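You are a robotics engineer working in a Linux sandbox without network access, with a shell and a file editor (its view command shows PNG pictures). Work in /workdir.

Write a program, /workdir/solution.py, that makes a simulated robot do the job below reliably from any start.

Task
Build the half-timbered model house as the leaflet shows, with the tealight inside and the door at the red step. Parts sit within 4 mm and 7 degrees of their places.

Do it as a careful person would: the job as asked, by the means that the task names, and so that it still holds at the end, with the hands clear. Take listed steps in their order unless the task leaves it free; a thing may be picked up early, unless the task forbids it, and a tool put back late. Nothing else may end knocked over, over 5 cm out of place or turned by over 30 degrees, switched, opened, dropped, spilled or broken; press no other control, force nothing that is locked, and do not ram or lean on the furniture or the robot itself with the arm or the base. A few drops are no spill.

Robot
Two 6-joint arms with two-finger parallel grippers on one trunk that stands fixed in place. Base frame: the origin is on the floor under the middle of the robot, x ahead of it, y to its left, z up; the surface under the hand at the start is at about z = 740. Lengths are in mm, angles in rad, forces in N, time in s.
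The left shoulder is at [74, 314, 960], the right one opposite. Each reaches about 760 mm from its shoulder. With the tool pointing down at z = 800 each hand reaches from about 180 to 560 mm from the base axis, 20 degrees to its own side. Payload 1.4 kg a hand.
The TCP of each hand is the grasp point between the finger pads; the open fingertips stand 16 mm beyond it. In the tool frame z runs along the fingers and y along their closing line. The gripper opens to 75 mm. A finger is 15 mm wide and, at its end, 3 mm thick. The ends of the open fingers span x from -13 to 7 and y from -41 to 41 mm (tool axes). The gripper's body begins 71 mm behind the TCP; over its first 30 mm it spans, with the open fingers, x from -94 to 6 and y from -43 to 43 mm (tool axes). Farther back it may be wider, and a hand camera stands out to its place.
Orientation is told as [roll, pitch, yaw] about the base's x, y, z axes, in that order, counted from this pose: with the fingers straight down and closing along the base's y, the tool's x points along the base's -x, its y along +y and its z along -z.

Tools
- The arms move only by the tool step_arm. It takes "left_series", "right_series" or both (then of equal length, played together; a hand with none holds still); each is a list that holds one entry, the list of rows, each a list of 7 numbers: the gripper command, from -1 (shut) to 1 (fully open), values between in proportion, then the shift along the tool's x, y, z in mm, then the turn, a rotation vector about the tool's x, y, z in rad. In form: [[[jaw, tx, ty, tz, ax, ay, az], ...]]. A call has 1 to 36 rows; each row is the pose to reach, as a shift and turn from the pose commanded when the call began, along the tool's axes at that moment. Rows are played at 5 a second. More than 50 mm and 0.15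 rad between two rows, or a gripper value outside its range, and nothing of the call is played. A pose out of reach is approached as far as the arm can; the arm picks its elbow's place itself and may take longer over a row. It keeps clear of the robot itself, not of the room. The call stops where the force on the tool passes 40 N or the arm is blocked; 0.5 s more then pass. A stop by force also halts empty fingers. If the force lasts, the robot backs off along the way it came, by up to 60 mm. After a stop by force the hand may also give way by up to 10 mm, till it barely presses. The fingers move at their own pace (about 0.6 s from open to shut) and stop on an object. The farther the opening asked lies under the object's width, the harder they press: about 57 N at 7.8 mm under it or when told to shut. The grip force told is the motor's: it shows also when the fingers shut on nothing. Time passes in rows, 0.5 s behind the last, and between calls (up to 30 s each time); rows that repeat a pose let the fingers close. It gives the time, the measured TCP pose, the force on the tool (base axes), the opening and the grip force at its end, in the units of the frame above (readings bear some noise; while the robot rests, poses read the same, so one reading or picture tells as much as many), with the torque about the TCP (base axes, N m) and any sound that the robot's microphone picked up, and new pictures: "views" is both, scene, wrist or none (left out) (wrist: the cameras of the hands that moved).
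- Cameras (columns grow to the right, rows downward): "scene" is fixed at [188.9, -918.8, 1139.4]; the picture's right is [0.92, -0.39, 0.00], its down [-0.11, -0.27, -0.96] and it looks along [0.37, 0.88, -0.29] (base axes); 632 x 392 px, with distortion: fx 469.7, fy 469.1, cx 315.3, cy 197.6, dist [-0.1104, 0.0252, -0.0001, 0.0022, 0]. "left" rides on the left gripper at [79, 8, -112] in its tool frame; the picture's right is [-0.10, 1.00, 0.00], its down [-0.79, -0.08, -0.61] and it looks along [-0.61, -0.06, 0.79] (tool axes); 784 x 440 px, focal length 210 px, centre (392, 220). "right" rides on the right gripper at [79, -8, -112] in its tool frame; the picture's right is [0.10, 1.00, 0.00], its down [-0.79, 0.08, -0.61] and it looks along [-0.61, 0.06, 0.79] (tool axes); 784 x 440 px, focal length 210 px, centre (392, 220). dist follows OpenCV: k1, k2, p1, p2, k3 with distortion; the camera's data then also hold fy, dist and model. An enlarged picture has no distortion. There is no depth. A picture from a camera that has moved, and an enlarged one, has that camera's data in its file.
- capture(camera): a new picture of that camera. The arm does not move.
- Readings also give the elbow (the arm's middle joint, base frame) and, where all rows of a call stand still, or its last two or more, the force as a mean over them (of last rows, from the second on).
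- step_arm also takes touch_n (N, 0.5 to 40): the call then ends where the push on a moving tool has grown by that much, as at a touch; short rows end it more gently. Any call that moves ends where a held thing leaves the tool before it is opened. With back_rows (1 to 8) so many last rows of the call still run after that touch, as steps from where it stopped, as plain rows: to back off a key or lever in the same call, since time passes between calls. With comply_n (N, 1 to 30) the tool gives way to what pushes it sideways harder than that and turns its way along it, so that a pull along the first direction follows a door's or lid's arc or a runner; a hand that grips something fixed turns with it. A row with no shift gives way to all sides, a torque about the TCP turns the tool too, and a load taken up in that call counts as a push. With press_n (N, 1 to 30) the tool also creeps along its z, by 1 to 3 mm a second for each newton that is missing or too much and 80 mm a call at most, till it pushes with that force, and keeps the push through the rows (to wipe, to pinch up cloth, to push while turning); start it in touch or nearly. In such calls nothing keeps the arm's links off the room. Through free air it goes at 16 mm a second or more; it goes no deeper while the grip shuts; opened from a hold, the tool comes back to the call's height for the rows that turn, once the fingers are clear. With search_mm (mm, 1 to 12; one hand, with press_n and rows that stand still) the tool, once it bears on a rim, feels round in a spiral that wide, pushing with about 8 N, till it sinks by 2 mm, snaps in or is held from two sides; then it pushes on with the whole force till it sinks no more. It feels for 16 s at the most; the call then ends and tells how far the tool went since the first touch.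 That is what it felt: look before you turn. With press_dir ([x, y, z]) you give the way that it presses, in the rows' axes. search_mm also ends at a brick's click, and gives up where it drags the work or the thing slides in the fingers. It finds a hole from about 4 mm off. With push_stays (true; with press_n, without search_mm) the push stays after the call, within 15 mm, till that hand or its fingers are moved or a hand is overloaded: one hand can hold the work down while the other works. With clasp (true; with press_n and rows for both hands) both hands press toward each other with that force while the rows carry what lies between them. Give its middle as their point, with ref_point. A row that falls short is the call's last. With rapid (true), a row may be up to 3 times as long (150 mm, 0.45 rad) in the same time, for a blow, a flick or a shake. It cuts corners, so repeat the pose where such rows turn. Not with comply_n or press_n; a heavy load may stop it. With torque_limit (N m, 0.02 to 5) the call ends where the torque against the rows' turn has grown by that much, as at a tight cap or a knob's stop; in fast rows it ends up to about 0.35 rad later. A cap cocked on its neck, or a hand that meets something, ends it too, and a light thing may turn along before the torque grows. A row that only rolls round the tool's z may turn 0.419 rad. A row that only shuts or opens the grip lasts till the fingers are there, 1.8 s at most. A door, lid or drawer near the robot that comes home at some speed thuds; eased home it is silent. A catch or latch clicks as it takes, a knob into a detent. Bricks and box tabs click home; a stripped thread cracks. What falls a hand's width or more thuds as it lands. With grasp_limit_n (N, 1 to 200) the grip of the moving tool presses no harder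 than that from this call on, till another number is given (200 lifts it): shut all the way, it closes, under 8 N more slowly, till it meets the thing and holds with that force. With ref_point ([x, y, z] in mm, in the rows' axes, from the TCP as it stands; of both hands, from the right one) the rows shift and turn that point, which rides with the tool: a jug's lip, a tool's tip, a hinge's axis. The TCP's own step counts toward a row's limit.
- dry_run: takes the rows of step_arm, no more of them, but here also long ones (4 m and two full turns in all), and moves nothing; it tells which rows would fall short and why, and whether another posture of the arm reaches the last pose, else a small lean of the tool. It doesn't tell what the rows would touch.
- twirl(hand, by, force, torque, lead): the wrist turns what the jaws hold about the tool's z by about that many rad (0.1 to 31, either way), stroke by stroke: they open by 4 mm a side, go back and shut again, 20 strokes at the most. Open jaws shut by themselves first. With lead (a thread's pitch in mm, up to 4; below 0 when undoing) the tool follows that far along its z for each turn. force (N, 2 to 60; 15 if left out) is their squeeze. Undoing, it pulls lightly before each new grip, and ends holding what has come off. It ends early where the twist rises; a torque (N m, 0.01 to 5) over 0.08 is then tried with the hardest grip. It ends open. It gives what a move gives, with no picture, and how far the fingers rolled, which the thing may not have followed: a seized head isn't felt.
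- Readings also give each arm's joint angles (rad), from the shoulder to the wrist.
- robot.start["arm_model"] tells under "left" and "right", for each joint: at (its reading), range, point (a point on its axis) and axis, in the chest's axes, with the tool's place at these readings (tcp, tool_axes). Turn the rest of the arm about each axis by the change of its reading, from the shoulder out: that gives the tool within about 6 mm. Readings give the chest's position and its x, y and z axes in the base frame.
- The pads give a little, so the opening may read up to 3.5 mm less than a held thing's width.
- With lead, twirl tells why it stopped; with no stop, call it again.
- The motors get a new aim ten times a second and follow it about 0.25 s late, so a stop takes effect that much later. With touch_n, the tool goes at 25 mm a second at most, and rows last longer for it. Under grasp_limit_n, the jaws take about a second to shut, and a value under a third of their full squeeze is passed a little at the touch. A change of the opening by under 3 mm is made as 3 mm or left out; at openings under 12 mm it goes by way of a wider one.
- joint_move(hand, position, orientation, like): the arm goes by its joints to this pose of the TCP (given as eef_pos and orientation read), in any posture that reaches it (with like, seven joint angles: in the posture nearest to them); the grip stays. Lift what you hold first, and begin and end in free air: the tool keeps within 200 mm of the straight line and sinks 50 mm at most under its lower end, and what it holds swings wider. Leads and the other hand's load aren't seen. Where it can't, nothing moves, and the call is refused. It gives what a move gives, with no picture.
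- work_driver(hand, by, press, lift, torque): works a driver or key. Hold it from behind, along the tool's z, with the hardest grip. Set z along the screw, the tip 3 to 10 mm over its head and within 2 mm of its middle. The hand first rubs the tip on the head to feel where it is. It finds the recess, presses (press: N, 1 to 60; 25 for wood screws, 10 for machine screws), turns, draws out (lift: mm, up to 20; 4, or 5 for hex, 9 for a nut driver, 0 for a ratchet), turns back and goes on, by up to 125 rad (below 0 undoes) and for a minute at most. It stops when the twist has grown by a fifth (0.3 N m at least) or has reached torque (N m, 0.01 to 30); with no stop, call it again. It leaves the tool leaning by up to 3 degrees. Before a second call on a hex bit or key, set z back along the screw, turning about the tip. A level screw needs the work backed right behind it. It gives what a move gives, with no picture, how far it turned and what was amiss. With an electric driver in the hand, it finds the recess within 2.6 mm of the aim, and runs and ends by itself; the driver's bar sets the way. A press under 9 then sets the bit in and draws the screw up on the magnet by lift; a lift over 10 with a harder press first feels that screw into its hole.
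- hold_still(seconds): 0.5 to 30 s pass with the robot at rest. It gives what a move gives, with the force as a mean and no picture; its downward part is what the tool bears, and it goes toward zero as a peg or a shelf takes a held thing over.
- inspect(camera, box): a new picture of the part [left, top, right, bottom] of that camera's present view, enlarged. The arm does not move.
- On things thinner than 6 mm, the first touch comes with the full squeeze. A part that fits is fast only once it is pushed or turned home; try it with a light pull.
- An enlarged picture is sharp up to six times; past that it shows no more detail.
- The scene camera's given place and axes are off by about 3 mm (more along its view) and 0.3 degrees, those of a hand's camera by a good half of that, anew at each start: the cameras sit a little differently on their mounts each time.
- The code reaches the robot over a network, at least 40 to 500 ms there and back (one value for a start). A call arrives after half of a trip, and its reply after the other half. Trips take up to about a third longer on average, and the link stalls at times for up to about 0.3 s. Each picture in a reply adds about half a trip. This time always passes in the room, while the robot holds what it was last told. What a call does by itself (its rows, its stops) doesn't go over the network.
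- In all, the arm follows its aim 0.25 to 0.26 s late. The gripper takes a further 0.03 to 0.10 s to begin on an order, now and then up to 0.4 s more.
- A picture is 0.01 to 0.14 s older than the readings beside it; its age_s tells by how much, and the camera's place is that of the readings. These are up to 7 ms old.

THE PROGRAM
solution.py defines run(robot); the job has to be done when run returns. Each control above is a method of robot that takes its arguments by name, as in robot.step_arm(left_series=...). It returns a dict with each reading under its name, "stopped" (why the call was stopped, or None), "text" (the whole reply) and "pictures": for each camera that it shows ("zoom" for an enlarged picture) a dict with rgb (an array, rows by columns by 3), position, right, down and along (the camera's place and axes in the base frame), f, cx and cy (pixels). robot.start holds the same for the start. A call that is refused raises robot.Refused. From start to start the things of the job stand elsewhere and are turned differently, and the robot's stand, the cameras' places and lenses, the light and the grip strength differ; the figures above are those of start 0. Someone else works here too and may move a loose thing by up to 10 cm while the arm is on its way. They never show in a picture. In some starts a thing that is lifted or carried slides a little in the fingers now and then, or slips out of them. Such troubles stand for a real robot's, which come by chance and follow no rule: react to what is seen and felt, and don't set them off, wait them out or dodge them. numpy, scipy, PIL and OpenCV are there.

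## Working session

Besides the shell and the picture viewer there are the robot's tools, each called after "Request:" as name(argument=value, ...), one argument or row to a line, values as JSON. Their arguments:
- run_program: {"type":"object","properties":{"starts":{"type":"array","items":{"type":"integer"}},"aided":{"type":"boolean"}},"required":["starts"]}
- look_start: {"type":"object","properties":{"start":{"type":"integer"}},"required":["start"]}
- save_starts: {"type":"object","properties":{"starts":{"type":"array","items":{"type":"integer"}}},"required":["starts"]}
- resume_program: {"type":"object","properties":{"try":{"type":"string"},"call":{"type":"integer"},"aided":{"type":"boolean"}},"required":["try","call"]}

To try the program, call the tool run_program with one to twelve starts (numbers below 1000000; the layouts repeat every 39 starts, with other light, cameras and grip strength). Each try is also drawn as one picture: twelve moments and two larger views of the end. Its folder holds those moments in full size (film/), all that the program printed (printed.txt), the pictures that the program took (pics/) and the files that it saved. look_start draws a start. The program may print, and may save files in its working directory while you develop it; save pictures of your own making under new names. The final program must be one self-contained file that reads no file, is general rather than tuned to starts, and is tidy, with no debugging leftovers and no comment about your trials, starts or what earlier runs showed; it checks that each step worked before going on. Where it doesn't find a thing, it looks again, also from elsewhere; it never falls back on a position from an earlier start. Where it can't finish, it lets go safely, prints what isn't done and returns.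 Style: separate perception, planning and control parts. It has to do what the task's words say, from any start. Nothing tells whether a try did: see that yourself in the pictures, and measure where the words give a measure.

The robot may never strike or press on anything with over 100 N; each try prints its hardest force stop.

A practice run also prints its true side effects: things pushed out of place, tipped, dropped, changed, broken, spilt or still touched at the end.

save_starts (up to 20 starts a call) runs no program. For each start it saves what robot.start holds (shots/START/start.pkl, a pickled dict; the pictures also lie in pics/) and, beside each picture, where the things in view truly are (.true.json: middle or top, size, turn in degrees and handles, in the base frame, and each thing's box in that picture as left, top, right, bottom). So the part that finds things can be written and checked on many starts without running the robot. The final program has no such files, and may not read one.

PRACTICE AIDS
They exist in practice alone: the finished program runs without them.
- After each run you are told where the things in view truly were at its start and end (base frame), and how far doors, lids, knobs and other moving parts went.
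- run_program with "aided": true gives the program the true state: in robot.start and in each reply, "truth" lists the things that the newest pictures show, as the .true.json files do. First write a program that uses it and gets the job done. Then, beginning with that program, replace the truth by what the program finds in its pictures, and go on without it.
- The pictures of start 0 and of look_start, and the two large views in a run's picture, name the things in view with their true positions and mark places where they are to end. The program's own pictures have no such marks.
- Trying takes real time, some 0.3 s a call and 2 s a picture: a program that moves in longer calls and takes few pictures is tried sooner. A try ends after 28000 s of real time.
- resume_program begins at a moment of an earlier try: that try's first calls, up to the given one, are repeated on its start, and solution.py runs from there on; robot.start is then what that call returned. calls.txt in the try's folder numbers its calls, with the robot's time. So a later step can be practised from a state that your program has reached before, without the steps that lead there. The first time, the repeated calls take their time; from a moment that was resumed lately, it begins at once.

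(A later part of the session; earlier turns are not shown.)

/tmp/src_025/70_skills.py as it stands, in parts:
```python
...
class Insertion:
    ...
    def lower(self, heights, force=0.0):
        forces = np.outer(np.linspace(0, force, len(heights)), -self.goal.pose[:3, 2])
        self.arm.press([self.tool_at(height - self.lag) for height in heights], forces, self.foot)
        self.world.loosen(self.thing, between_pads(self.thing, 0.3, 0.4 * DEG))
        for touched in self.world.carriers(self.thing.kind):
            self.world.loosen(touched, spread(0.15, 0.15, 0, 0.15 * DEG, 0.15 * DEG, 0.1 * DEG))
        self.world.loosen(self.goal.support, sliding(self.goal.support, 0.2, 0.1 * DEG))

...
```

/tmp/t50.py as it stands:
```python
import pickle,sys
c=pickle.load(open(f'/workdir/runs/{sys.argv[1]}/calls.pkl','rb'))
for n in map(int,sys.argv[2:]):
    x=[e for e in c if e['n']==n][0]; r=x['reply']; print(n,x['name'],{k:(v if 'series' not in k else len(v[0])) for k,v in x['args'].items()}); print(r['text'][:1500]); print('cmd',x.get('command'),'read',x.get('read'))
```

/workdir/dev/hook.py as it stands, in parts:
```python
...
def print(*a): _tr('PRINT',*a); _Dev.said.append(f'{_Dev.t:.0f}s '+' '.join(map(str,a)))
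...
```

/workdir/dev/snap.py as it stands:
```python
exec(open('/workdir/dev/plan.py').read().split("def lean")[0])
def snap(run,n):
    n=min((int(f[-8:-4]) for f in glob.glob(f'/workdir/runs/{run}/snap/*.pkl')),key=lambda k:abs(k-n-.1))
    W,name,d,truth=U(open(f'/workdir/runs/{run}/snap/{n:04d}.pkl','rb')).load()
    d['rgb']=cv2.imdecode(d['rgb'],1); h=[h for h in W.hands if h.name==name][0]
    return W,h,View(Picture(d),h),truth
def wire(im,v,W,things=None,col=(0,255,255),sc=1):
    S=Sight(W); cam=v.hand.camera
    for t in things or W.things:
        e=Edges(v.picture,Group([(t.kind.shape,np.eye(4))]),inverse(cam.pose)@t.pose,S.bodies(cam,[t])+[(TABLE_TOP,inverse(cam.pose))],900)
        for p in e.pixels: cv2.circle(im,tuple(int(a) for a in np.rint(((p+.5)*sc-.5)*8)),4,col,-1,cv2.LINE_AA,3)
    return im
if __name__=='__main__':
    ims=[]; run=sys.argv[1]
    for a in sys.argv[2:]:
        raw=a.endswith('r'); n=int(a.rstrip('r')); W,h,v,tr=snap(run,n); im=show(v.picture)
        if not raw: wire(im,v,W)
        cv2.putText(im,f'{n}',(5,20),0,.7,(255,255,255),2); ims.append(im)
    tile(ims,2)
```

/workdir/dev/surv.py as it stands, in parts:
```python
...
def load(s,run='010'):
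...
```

```bash
cd /workdir && awk '$1>=955 && $1<=1004' runs/025_start183/trace.txt | cut -c1-140 | grep -vE "fit (plinth|timber)" ; python dev/snap.py 025_start183 481 514 515 517 518 521 522 524 >/dev/null
```

```text
 955.1 c510   settle miss [-0.8 -1.1 -1.3] [0.0 0.0 -0.2] sag [-0.0 0.0 0.5]
 956.8 c511   jaw 0 -> 7.0 grip 51.0
 958.5 c512   glide miss [0.0 0.1 -2.9] w 7.0
 958.5 c512 SET gable (262,83,858 y168) cost 0.2 lean 55 
 963.9 c513   travel right 4 [265 77 945] w 7.0
 967.5 c514   travel left 3 [104 113 1115] w 74.7
 967.5 c515   view right zoom 1.3
 967.5 c515     fit gable q0.76 n411 [1.6 -0.7 -2.0][1.6 -0.9 1.2] 
 967.5 c515     fit gable q0.73 n410 [1.2 -0.7 -1.3][1.1 -0.5 0.9] wide
 967.5 c516   view left zoom 2.5
 967.5 c516     fit gable q0.82 n664 [-2.8 0.7 1.3][-1.9 0.5 -0.8] 
 967.5 c516     fit gable q0.82 n664 [-2.6 0.6 1.4][-2.0 0.5 -0.6] wide
 967.5 c516     fit door panel q0.22 n53 [-0.3 -0.2 0.5][0.1 0.1 0.0] 
 967.5 c516     fit door panel q0.00 n0 [-0.0 -0.0 -0.0][0.0 0.0 0.0] 
 967.5 c516     fit window panel q0.88 n62 [0.5 0.6 0.7][-0.2 0.0 0.1] 
 967.5 c516     fit window panel q0.00 n0 [0.0 -0.0 0.0][0.0 0.0 0.0] 
 967.5 c516     fit plaster panel q0.00 n0 [0.0 -0.0 0.0][0.0 0.0 0.0] 
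 967.5 c516     fit plaster panel q0.00 n0 [-0.0 0.0 -0.0][0.0 0.0 0.0] 
 967.5 c516     fit plaster panel q0.00 n0 [-0.0 0.0 0.0][0.0 0.0 0.0] 
 967.5 c516     fit plaster panel q0.51 n15 [-0.1 0.0 -0.1][0.0 -0.0 -0.0] 
 967.5 c516     fit brick panel q0.81 n38 [0.2 0.3 -0.1][-0.1 0.1 0.0] 
 967.5 c516     fit brick panel q0.88 n17 [0.1 0.0 -0.1][-0.0 0.0 -0.0] 
 967.5 c516     fit brick panel q0.00 n0 [-0.0 0.0 0.0][0.0 0.0 0.0] 
 967.5 c516     fit brick panel q0.80 n210 [0.3 -0.3 -0.1][-0.0 -0.2 0.3] 
 967.5 c516     fit corner post q0.00 n0 [-0.0 0.0 0.0][0.0 0.0 0.0] 
 967.5 c516     fit corner post q0.63 n205 [-0.2 -0.3 0.2][0.1 -0.1 0.7] 
 967.5 c516     fit corner post q0.24 n60 [-1.1 1.0 0.0][-0.2 -0.2 0.1] 
 967.5 c516     fit corner post q0.78 n48 [-0.0 0.8 0.0][0.6 -0.0 -0.8] 
 967.5 c516     fit corner post q0.00 n0 [0.0 0.0 0.0][0.0 0.0 0.0] 
 967.5 c516     fit corner post q0.64 n118 [0.2 -0.2 -0.3][-0.0 -0.1 0.3] 
 967.5 c516     fit corner post q0.00 n0 [0.0 0.0 0.0][0.0 0.0 0.0] 
 967.5 c516     fit corner post q0.00 n0 [-0.0 -0.0 -0.0][0.0 0.0 0.0] 
 967.5 c516     fit wall post q0.76 n41 [-1.6 0.3 -0.2][-0.1 -0.4 0.1] 
 967.5 c516     fit wall post q0.84 n47 [0.2 0.8 -0.2][0.1 0.0 0.2] 
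 967.5 c516     fit wall post q0.00 n0 [0.0 -0.0 0.0][0.0 0.0 0.0] 
 967.5 c516     fit wall post q0.32 n23 [0.1 0.2 0.0][-0.0 0.0 -0.0] 
 967.5 c516     fit gable q0.84 n691 [-0.7 -0.4 -0.2][0.0 0.1 -0.6] 
 967.5 c516     fit tealight q0.00 n0 [-0.0 0.0 0.0][0.0 0.0 0.0] 
 967.5 c516     fit tealight q0.84 n63 [0.2 -0.0 0.1][0.0 0.1 -0.0] 
 967.5 c516   work [-6.5 -1.2 33.2][-0.6 0.2 -0.5] seat [-0.8 -0.4] sd [0.24 0.20 0.22 0.13 0.14 0.12]
 974.1 c517   settle miss [0.7 1.5 3.2] [0.7 -0.3 -0.2] sag [-0.1 -0.0 0.4]
 974.1 c518   view right zoom 2.1
 974.1 c518     fit gable q0.71 n580 [-0.7 -1.0 -0.3][-0.1 0.5 -0.6] 
 974.1 c518     fit gable q0.84 n556 [1.1 -1.0 -3.9][2.4 -0.7 0.6] wide
 974.1 c519   view left zoom 3.1
 974.1 c519     fit gable q0.84 n766 [-2.5 1.1 2.4][-2.4 0.8 -0.8] 
 974.1 c519     fit gable q0.84 n768 [-2.2 1.0 2.7][-2.7 0.7 -0.5] wide
 974.1 c519   work [0.5 -1.8 18.4][-0.1 0.0 0.0] seat [-0.8 -0.4] sd [0.17 0.18 0.18 0.11 0.10 0.09]
 980.2 c520   press 13 to 6.2 f0 [-0.9 -4.0 10.7][-1.2 0.4 0.2] aim [0.0 0.0] [0.0 0.0] w 7.0
 980.2 c521   view right zoom 2.1
 980.2 c521     fit gable q0.67 n572 [-0.7 -1.1 0.9][-0.6 0.5 -0.6] 
 980.2 c521     fit gable q0.67 n543 [-0.5 -1.1 0.8][-0.6 0.4 -0.4] wide
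 980.2 c522   view left zoom 3.1
 980.2 c522     fit gable q0.83 n750 [-1.6 1.1 -0.7][-0.2 0.4 -0.3] 
 980.2 c522     fit gable q0.83 n750 [-1.6 1.1 -0.7][-0.2 0.3 -0.2] wide
 980.2 c522   work [-1.4 -4.8 11.8][-1.8 0.8 0.3] seat [-0.8 -0.3] sd [0.15 0.17 0.17 0.11 0.09 0.09]
 986.4 c523   press 13 to 6.2 f0 [0.5 -2.5 9.5][-1.0 0.2 -0.2] aim [0.0 0.0] [0.6 1.0] w 7.0
 986.4 c524   view right zoom 2.1
 986.4 c524     fit gable q0.70 n567 [-0.4 -0.3 -0.0][-0.1 0.3 -0.3] 
 986.4 c524     fit gable q0.70 n568 [-0.4 -0.4 -0.0][-0.1 0.3 -0.3] wide
 986.4 c525   view left zoom 3.1
 986.4 c525     fit gable q0.83 n740 [-1.7 0.2 -0.4][-0.4 0.2 -0.3] 
 986.4 c525     fit gable q0.83 n741 [-1.6 0.2 -0.3][-0.4 0.2 -0.3] wide
 986.4 c525   work [-1.2 -2.2 9.6][-1.2 0.5 -0.2] seat [-0.7 -0.5] sd [0.14 0.17 0.17 0.11 0.08 0.09]
 992.7 c526   press 13 to 6.2 f0 [1.6 -1.3 7.9][-0.8 0.1 -0.2] aim [-0.1 0.2] [1.0 1.9] w 7.0
 994.8 c527   press 6 to 2.9 f0.0 [1.1 -1.4 5.3][-0.8 0.2 -0.0] aim [-0.1 0.2] [1.0 1.9] w 7.0
 997.0 c528   press 6 to -1.0 f0.0 [0.7 -1.5 1.3][-0.8 0.1 -0.0] aim [-0.1 0.2] [1.0 1.9] w 7.0
 999.0 c529   press 6 to -1.0 f0.7 [1.6 -2.1 1.3][-1.1 0.1 0.2] aim [-0.1 0.2] [1.0 1.9] w 7.0
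1001.2 c531   jaw 26 -> 26.3 grip 0.0
1003.1 c532   glide miss [-0.8 0.3 0.5] w 26.3
1003.1 c533   view right zoom 1.2
1003.1 c534   view left zoom 2.8
1003.1 c534     fit gable q0.83 n739 [-1.3 0.1 -1.1][0.1 0.2 0.5] 
1003.1 c534     fit gable q0.83 n739 [-1.5 0.1 -1.2][0.1 0.2 0.5] wide
1003.1 c534     fit door panel q0.59 n46 [-1.5 -1.7 2.4][-0.3 0.0 -0.2] 
1003.1 c534     fit door panel q0.00 n0 [-0.0 -0.0 0.0][0.0 0.0 0.0] 
1003.1 c534     fit window panel q0.93 n72 [-1.1 0.7 0.5][0.0 -0.1 0.3] 
1003.1 c534     fit window panel q0.00 n0 [0.0 0.0 0.0][0.0 0.0 0.0] 
1003.1 c534     fit plaster panel q0.00 n0 [-0.0 -0.0 0.0][0.0 0.0 0.0] 
1003.1 c534     fit plaster panel q0.00 n0 [-0.0 -0.0 0.0][0.0 0.0 0.0] 
1003.1 c534     fit plaster panel q0.00 n0 [0.0 0.0 0.0][0.0 0.0 0.0] 
1003.1 c534     fit plaster panel q0.00 n0 [0.0 0.0 0.0][0.0 0.0 0.0] 
1003.1 c534     fit brick panel q0.00 n0 [0.0 -0.0 0.0][0.0 0.0 0.0] 
1003.1 c534     fit brick panel q0.80 n73 [-0.6 0.1 -0.1][-0.0 0.1 0.0] 
1003.1 c534     fit brick panel q0.00 n0 [-0.0 0.0 0.0][0.0 0.0 0.0] 
1003.1 c534     fit brick panel q0.77 n232 [-0.5 0.1 -0.3][0.3 -0.1 0.2] 
1003.1 c534     fit corner post q0.00 n0 [-0.0 -0.0 0.0][0.0 0.0 0.0] 
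1003.1 c534     fit corner post q0.66 n177 [-0.1 0.0 0.8][0.4 0.1 1.3] 
1003.1 c534     fit corner post q0.75 n20 [-1.6 1.1 0.0][0.0 0.0 -0.2] 
1003.1 c534     fit corner post q0.76 n80 [-0.0 0.2 0.0][-0.0 0.0 0.3] 
1003.1 c534     fit corner post q0.00 n0 [0.0 0.0 0.0][0.0 0.0 0.0] 
1003.1 c534     fit corner post q0.62 n110 [0.5 -0.1 -0.2][-0.0 -0.1 0.2] 
1003.1 c534     fit corner post q0.00 n0 [0.0 -0.0 0.0][0.0 0.0 0.0] 
1003.1 c534     fit corner post q0.66 n17 [-1.3 0.5 0.1][-0.1 -0.2 -0.1] 
1003.1 c534     fit wall post q0.77 n31 [-0.1 0.1 -0.1][-0.0 -0.1 0.0] 
1003.1 c534     fit wall post q0.84 n32 [0.2 0.9 -0.2][0.0 0.0 0.1] 
1003.1 c534     fit wall post q0.00 n0 [-0.0 -0.0 0.0][0.0 0.0 0.0] 
1003.1 c534     fit wall post q0.00 n0 [-0.0 -0.0 0.0][0.0 0.0 0.0] 
1003.1 c534     fit gable q0.87 n544 [2.6 -1.1 -0.0][0.1 -0.8 0.5] 
1003.1 c534     fit gable q0.12 n658 [1.4 -0.6 -0.8][1.1 -0.2 0.6] 
1003.1 c534     fit gable q0.10 n34 [-0.0 -0.1 0.1][-0.0 0.0 -0.0] 
1003.1 c534 PRINT Setback: the gable isn't where it was.
1003.1 c534 SEARCH gable (410,53,857 y168)
1003.1 c535   view left zoom 3.4
1003.1 c536   view right zoom 1.7
1003.1 c536     fit gable q0.25 n377 [1.5 -0.2 -1.3][0.2 0.8 1.7] 
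1003.1 c536     fit gable q0.27 n327 [1.2 1.3 -1.3][1.0 2.4 0.1] wide
1003.1 c536     fit gable q0.49 n17 [12.2 -5.3 -0.1][3.8 -8.2 -2.8] wide
1003.1 c536     fit gable q0.21 n99 [6.1 -1.2 -0.2][-0.0 0.0 -1.8] wide
1003.1 c536     fit gable q0.14 n205 [-0.3 4.6 2.7][7.4 -0.6 0.1] wide
1003.1 c536     fit gable q0.43 n17 [5.3 -1.2 -0.0][-0.0 -0.0 5.5] wide
1003.1 c536     fit gable q0.14 n237 [-4.9 2.8 -1.2][-0.7 1.9 -0.6] wide
1003.1 c536     fit gable q0.35 n48 [7.3 0.6 -0.1][1.1 -5.3 2.5] wide
1003.1 c536     fit gable q0.35 n19 [11.0 4.9 -2.5][0.0 -8.7 -4.2] wide
1003.1 c536     fit gable q0.00 n0 [0.0 0.0 0.0][0.0 0.0 0.0] wide
1003.1 c536     fit gable q0.09 n152 [-19.4 0.2 0.0][-0.0 -0.0 3.2] wide
1003.1 c536     fit gable q0.00 n0 [0.0 0.0 0.0][0.0 0.0 0.0] wide
1003.1 c536   ROUTE DIP 105
```

View /workdir/v/m.png

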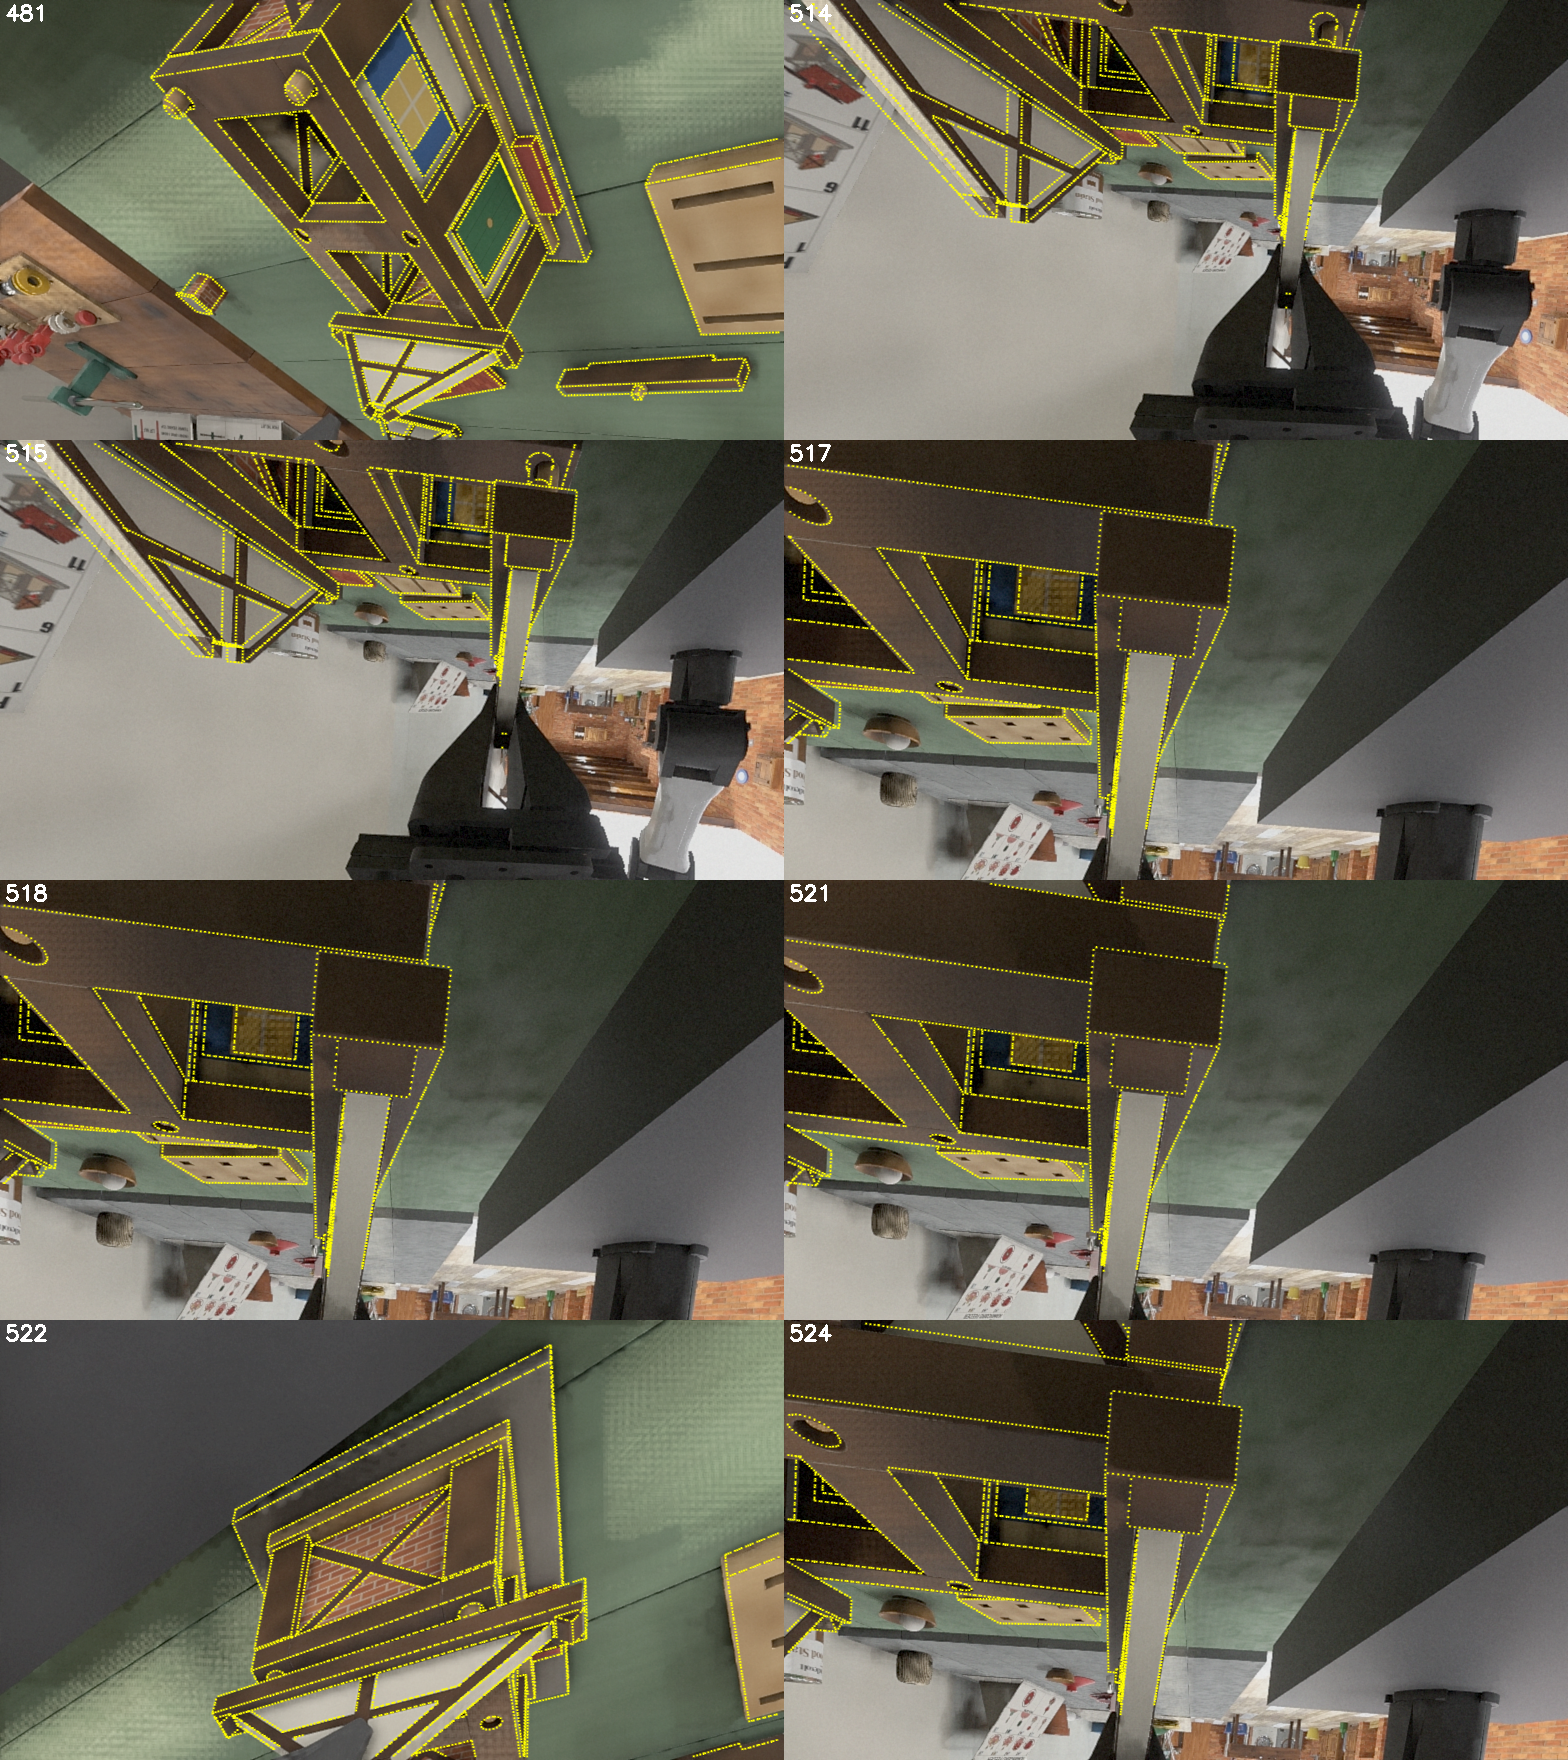

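```bash
cd /workdir && python /tmp/t50.py 025_start183 526 527 528 529 530 531 532 2>&1 | cut -c1-420 | tail -n 40; grep -l SOUND runs/0[12]*/trace.txt | wc -l; python dev/snap.py 025_start183 525r 533r 534r 536r > /dev/null
```

```text
left_width: 74.7
left_grasp_force: 0.0
left_joint angles: [1.18, -0.574, 0.0, 1.752, 1.377, 1.531, 0.442]
left_elbow: [13.0, 413.9, 1181.9]
right_eef_pos: [253.4, 89.6, 921.5]
right_orientation: [-0.003, -1.019, 1.4]
right_force: [0.8, 0.4, -1.0]
right_mean force: [0.43, 0.33, -0.02]
right_moment: [-0.05, 0.01, 0.03]
right_width: 26.3
right_grasp_force: 0.0
right_joint angles: [1.007, 0.108, 0.0, 2.271, -0.222, 1.241, -0.213]
right_elbow: [86.0, -259.0, 1222.1]
right joints allow a turn about the tool's z of: [2.269, -1.745]
chest position: [0.0, 0.2, 960.1]
chest axes: [[1.0, 0.0, 0.0], [0.0, 1.0, 0.0], [0.0, 0.0, 1.0]]
cmd [ 1.00702724  0.10382771  2.26502265 -0.23251665  1.23689031 -0.21348883] read [ 1.00585936  0.10817539  2.2690331  -0.22486395  1.24057802 -0.21444476]
532 step_arm {'right_series': 6}
time_s: 1003.1
left_eef_pos: [104.8, 124.2, 1109.1]
left_orientation: [-0.311, -0.506, -0.67]
left_force: [1.5, 0.1, 0.9]
left_moment: [0.0, 0.03, -0.02]
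left_width: 74.7
left_grasp_force: 0.0
left_joint angles: [1.18, -0.574, 0.0, 1.752, 1.377, 1.531, 0.442]
left_elbow: [13.0, 413.9, 1181.9]
right_eef_pos: [252.8, 89.6, 976.1]
right_orientation: [-0.007, -1.024, 1.407]
right_force: [-1.3, -0.2, -0.9]
right_moment: [0.02, -0.01, -0.01]
right_width: 26.3
right_grasp_force: 0.1
right_joint angles: [1.007, 0.007, 0.0, 2.14, 0.005, 1.239, -0.215]
right_elbow: [71.9, -281.0, 1223.9]
right joints allow a turn about the tool's z of: [2.269, -1.745]
chest position: [0.0, 0.2, 960.1]
chest axes: [[1.0, 0.0, 0.0], [0.0, 1.0, 0.0], [0.0, 0.0, 1.0]]
cmd [ 1.0053219   0.00974315  2.13172539  0.00227275  1.23815354 -0.214675  ] read [ 1.00620006e+00  8.34309132e-03  2.13852854e+00  6.68868804e-04
  1.23786481e+00 -2.16332587e-01]
5
```

View /workdir/v/m.png

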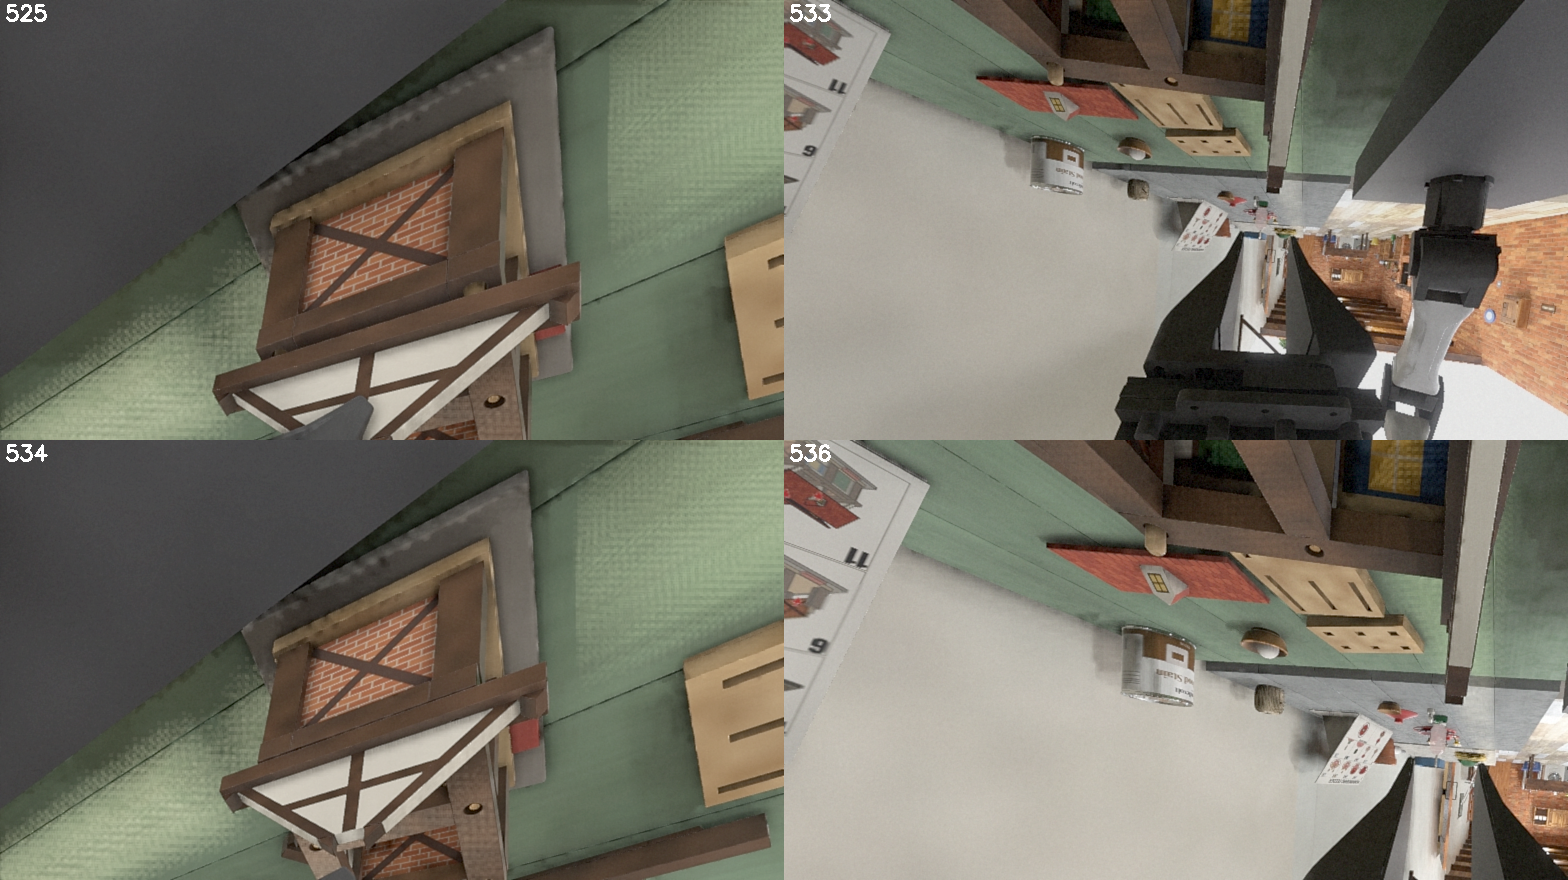

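```bash
cd /workdir && grep SOUND runs/0[12]*/trace.txt | cut -c1-170; cat > /tmp/t61.py <<'E'
import pickle,sys,numpy as np
C=pickle.load(open('/workdir/runs/025_start183/calls.pkl','rb'))
keys=set()
for c in C: keys|=set(c['reply'])
print(keys)
for c in C:
    if 523<=c['n']<=532 and c['name']=='step_arm':
        r=c['reply']; print(c['n'],r['time_s'],r['right_eef_pos'],r['right_force'],r['right_moment'],[k for k in r if 'sound' in k.lower()], len(r['text']))
E
python /tmp/t61.py; tail -n 30 runs/025_start183/calls.txt | head -n 3; ls runs/025_start183
```

```text
runs/017_start35/trace.txt: 206.6 c118 SOUND ['heard: thud']
runs/018_start45/trace.txt:1001.0 c535 SOUND ['heard: thud']
runs/018_start52/trace.txt: 424.5 c218 SOUND ['heard: thud']
runs/021_start141/trace.txt: 231.6 c128 SOUND ['heard: thud']
runs/025_start189/trace.txt:1370.6 c607 SOUND ['heard: thud']
{'1.31 times; it has an f, cx and cy of its own', '3.77 times; it has an f, cx and cy of its own', '1.13 times; it has an f, cx and cy of its own', '3.25 times; it has an f, cx and cy of its own', '1.74 times; it has an f, cx and cy of its own', 'right_moment', '2.44 times; it has an f, cx and cy of its own', '2.58 times; it has an f, cx and cy of its own', '3.29 times; it has an f, cx and cy of its own', '3.79 times; it has an f, cx and cy of its own', '1.84 times; it has an f, cx and cy of its own', '2.35 times; it has an f, cx and cy of its own', '3.45 times; it has an f, cx and cy of its own', 'left_joint angles', '2.59 times; it has an f, cx and cy of its own', 'left_elbow', '1.73 times; it has an f, cx and cy of its own', 'left_mean force', 'right_force', 'right_joint angles', '3.52 times; it has an f, cx and cy of its own', '3.56 times; it has an f, cx and cy of its own', '2.15 times; it has an f, cx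 and cy of its own', '1.60 times; it has an f, cx and cy of its own', '3.66 times; it has an f, cx and cy of its own', '1.79 times; it has an f, cx and cy of its own', '4.06 times; it has an f, cx and cy of its own', 'right_mean force', '4.19 times; it has an f, cx and cy of its own', '1.71 times; it has an f, cx and cy of its own', 'left_width', '1.94 times; it has an f, cx and cy of its own', 'time_s', '3.16 times; it has an f, cx and cy of its own', '4.31 times; it has an f, cx and cy of its own', '1.24 times; it has an f, cx and cy of its own', '2.87 times; it has an f, cx and cy of its own', '1.99 times; it has an f, cx and cy of its own', '1.78 times; it has an f, cx and cy of its own', '2.06 times; it has an f, cx and cy of its own', 'right_width', 'right_eef_pos', '2.95 times; it has an f, cx and cy of its own', '2.77 times; it has an f, cx and cy of its own', '3.10 times; it has an f, cx and cy of its own', '3.12 times; it has an f, cx and cy of its own', 'right_grasp_force', '2.11 times; it has an f, cx and cy of its own', '1.92 times; it has an f, cx and cy of its own', "left joints allow a turn about the tool's z of", '2.63 times; it has an f, cx and cy of its own', '1.86 times; it has an f, cx and cy of its own', 'chest position', '3.07 times; it has an f, cx and cy of its own', '3.55 times; it has an f, cx and cy of its own', '3.60 times; it has an f, cx and cy of its own', '2.10 times; it has an f, cx and cy of its own', '1.55 times; it has an f, cx and cy of its own', '3.06 times; it has an f, cx and cy of its own', '2.20 times; it has an f, cx and cy of its own', '2.40 times; it has an f, cx and cy of its own', '2.48 times; it has an f, cx and cy of its own', '4.43 times; it has an f, cx and cy of its own', '2.05 times; it has an f, cx and cy of its own',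 '2.76 times; it has an f, cx and cy of its own', '2.29 times; it has an f, cx and cy of its own', '2.12 times; it has an f, cx and cy of its own', 'left_moment', '1.58 times; it has an f, cx and cy of its own', '2.00 times; it has an f, cx and cy of its own', '4.36 times; it has an f, cx and cy of its own', '1.75 times; it has an f, cx and cy of its own', '2.24 times; it has an f, cx and cy of its own', '1.56 times; it has an f, cx and cy of its own', '2.90 times; it has an f, cx and cy of its own', '2.47 times; it has an f, cx and cy of its own', 'right_elbow', '2.73 times; it has an f, cx and cy of its own', 'right_orientation', '1.06 times; it has an f, cx and cy of its own', '1.82 times; it has an f, cx and cy of its own', '2.82 times; it has an f, cx and cy of its own', '2.27 times; it has an f, cx and cy of its own', '2.01 times; it has an f, cx and cy of its own', '2.80 times; it has an f, cx and cy of its own', 'stopped', '2.84 times; it has an f, cx and cy of its own', '1.63 times; it has an f, cx and cy of its own', '6.03 times; it has an f, cx and cy of its own', '3.20 times; it has an f, cx and cy of its own', '2.83 times; it has an f, cx and cy of its own', '2.69 times; it has an f, cx and cy of its own', '1.96 times; it has an f, cx and cy of its own', '3.63 times; it has an f, cx and cy of its own', '1.66 times; it has an f, cx and cy of its own', '3.19 times; it has an f, cx and cy of its own', '1.88 times; it has an f, cx and cy of its own', '3.01 times; it has an f, cx and cy of its own', '4.54 times; it has an f, cx and cy of its own', '1.54 times; it has an f, cx and cy of its own', '2.07 times; it has an f, cx and cy of its own', 'left_grasp_force', '3.41 times; it has an f, cx and cy of its own', '3.75 times; it has an f, cx and cy of its own', '2.88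 times; it has an f, cx and cy of its own', '1.72 times; it has an f, cx and cy of its own', 'left_eef_pos', '1.61 times; it has an f, cx and cy of its own', '1.70 times; it has an f, cx and cy of its own', '3.47 times; it has an f, cx and cy of its own', '4.44 times; it has an f, cx and cy of its own', '2.54 times; it has an f, cx and cy of its own', '2.96 times; it has an f, cx and cy of its own', '1.98 times; it has an f, cx and cy of its own', "right joints allow a turn about the tool's z of", '2.68 times; it has an f, cx and cy of its own', '3.49 times; it has an f, cx and cy of its own', '1.32 times; it has an f, cx and cy of its own', 'chest axes', 'text', '2.02 times; it has an f, cx and cy of its own', '2.62 times; it has an f, cx and cy of its own', '1.69 times; it has an f, cx and cy of its own', '2.50 times; it has an f, cx and cy of its own', '2.26 times; it has an f, cx and cy of its own', '2.86 times; it has an f, cx and cy of its own', '2.53 times; it has an f, cx and cy of its own', '3.05 times; it has an f, cx and cy of its own', '3.73 times; it has an f, cx and cy of its own', '2.70 times; it has an f, cx and cy of its own', '2.64 times; it has an f, cx and cy of its own', '2.85 times; it has an f, cx and cy of its own', '5.98 times; it has an f, cx and cy of its own', 'left_orientation', '1.97 times; it has an f, cx and cy of its own', '2.36 times; it has an f, cx and cy of its own', 'left_force', '3.70 times; it has an f, cx and cy of its own', '1.67 times; it has an f, cx and cy of its own', '3.28 times; it has an f, cx and cy of its own', '2.38 times; it has an f, cx and cy of its own', '2.08 times; it has an f, cx and cy of its own', '1.52 times; it has an f, cx and cy of its own', '2.09 times; it has an f, cx and cy of its own', '1.29 times; it has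 an f, cx and cy of its own', '2.75 times; it has an f, cx and cy of its own', '2.81 times; it has an f, cx and cy of its own', '1.59 times; it has an f, cx and cy of its own'}
523 986.4 [253.3, 87.8, 927.5] [-0.3, 0.1, 0.8] [-0.06, 0.01, -0.03] [] 749
526 992.7 [251.8, 88.0, 925.9] [-0.2, -0.4, -1.1] [0.02, 0.02, 0.01] [] 747
527 994.8 [252.3, 87.9, 923.2] [0.0, -0.2, 1.0] [0.0, 0.01, 0.03] [] 745
528 997.0 [252.7, 87.8, 919.2] [-0.7, -1.8, 0.6] [0.02, -0.03, 0.02] [] 746
529 999.0 [252.0, 88.2, 919.1] [0.0, -0.4, 3.1] [-0.22, 0.1, 0.06] [] 744
530 1000.1 [252.6, 88.2, 919.9] [0.4, -0.7, -0.4] [-0.02, 0.01, -0.03] [] 746
531 1001.2 [253.4, 89.6, 921.5] [0.8, 0.4, -1.0] [-0.05, 0.01, 0.03] [] 817
532 1003.1 [252.8, 89.6, 976.1] [-1.3, -0.2, -0.9] [0.02, -0.01, -0.01] [] 747
558 1077.9 s step_arm
559 1078.1 s inspect
560 1084.9 s step_arm
calls.pkl
calls.txt
film
film.png
pics
printed.txt
snap
solution.py
state
trace.txt
world.pkl
```

```bash
cd /workdir && awk '$1>=1078 && $1<=1110' runs/021_start135/trace.txt | cut -c1-140 | grep -E "gable|travel|press|glide|PRINT|view" ; python dev/snap.py 021_start135 530 543 554 555 556 557 >/dev/null
```

```text
1078.8 c539   glide miss [1.1 -0.5 0.2] w 7.4
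1078.8 c539 SET gable (421,53,857 y-60) cost 0.2 lean 19 
1082.7 c540   travel right 3 [420 52 947] w 7.4
1084.0 c542   view right zoom 1.7
1084.0 c542     fit gable q0.78 n595 [-0.6 -1.2 -0.7][-0.4 0.4 0.6] 
1084.0 c542     fit gable q0.78 n595 [-0.6 -1.2 -0.8][-0.4 0.4 0.6] wide
1084.0 c543   view left zoom 2.4
1084.0 c543     fit gable q0.81 n652 [3.1 -0.2 -2.3][0.3 0.6 0.1] 
1084.0 c543     fit gable q0.81 n653 [2.9 -0.2 -2.2][0.4 0.5 0.2] wide
1084.0 c543     fit gable q0.88 n741 [0.4 -0.3 -0.2][0.1 -0.3 0.2] 
1093.3 c546   view right zoom 1.7
1093.3 c546     fit gable q0.77 n592 [-0.1 -0.3 0.4][-0.1 -0.1 0.2] 
1093.3 c546     fit gable q0.77 n593 [-0.1 -0.3 0.4][-0.2 -0.1 0.1] wide
1093.3 c547   view left zoom 2.7
1093.3 c547     fit gable q0.79 n651 [2.8 -0.6 -1.5][0.2 0.3 0.1] 
1093.3 c547     fit gable q0.79 n653 [2.7 -0.6 -1.4][0.2 0.3 0.2] wide
1100.2 c548   press 13 to 6.2 f0 [0.1 1.0 6.2][0.1 0.1 0.0] aim [0.0 0.0] [0.0 0.0] w 7.4
1102.4 c549   press 6 to 1.2 f0.0 [-1.3 0.5 -0.4][0.3 0.2 0.0] aim [0.0 0.0] [0.0 0.0] w 7.4
1104.5 c550   press 6 to -1.0 f0.7 [-0.9 0.7 -0.5][0.4 0.4 0.2] aim [0.0 0.0] [0.0 0.0] w 7.4
1109.1 c553   glide miss [0.7 0.8 -0.9] w 26.4
1109.1 c554   view right zoom 2.1
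1109.1 c555   view left zoom 2.7
1109.1 c555     fit gable q0.81 n841 [-0.2 0.7 -0.2][-0.1 0.3 -0.0] 
1109.1 c555     fit gable q0.77 n845 [-0.1 -7.2 2.9][-3.4 0.2 0.3] wide
1109.1 c555     fit gable q0.81 n842 [-0.0 0.1 -0.2][0.0 0.0 0.0] 
1109.1 c555     fit gable q0.19 n722 [0.9 0.2 -1.0][0.9 -0.6 -0.7] 
1109.1 c555     fit gable q0.17 n771 [1.1 -0.0 1.9][0.1 -0.4 0.1] 
1109.1 c555 PRINT Setback: the gable isn't where it was.
1109.1 c555 SEARCH gable (347,183,857 y120)
1109.1 c556   view left zoom 2.7
1109.1 c557   view right zoom 2.1
1109.1 c557     fit gable q0.88 n774 [-0.3 1.5 5.3][-5.7 -0.3 -2.1] 
1109.1 c557     fit gable q0.89 n772 [-0.5 1.5 5.6][-5.9 -0.5 -2.3] wide
1109.1 c557 FOUND gable (346,186,858 y117) up [0.0 -0.1 1.0]
```

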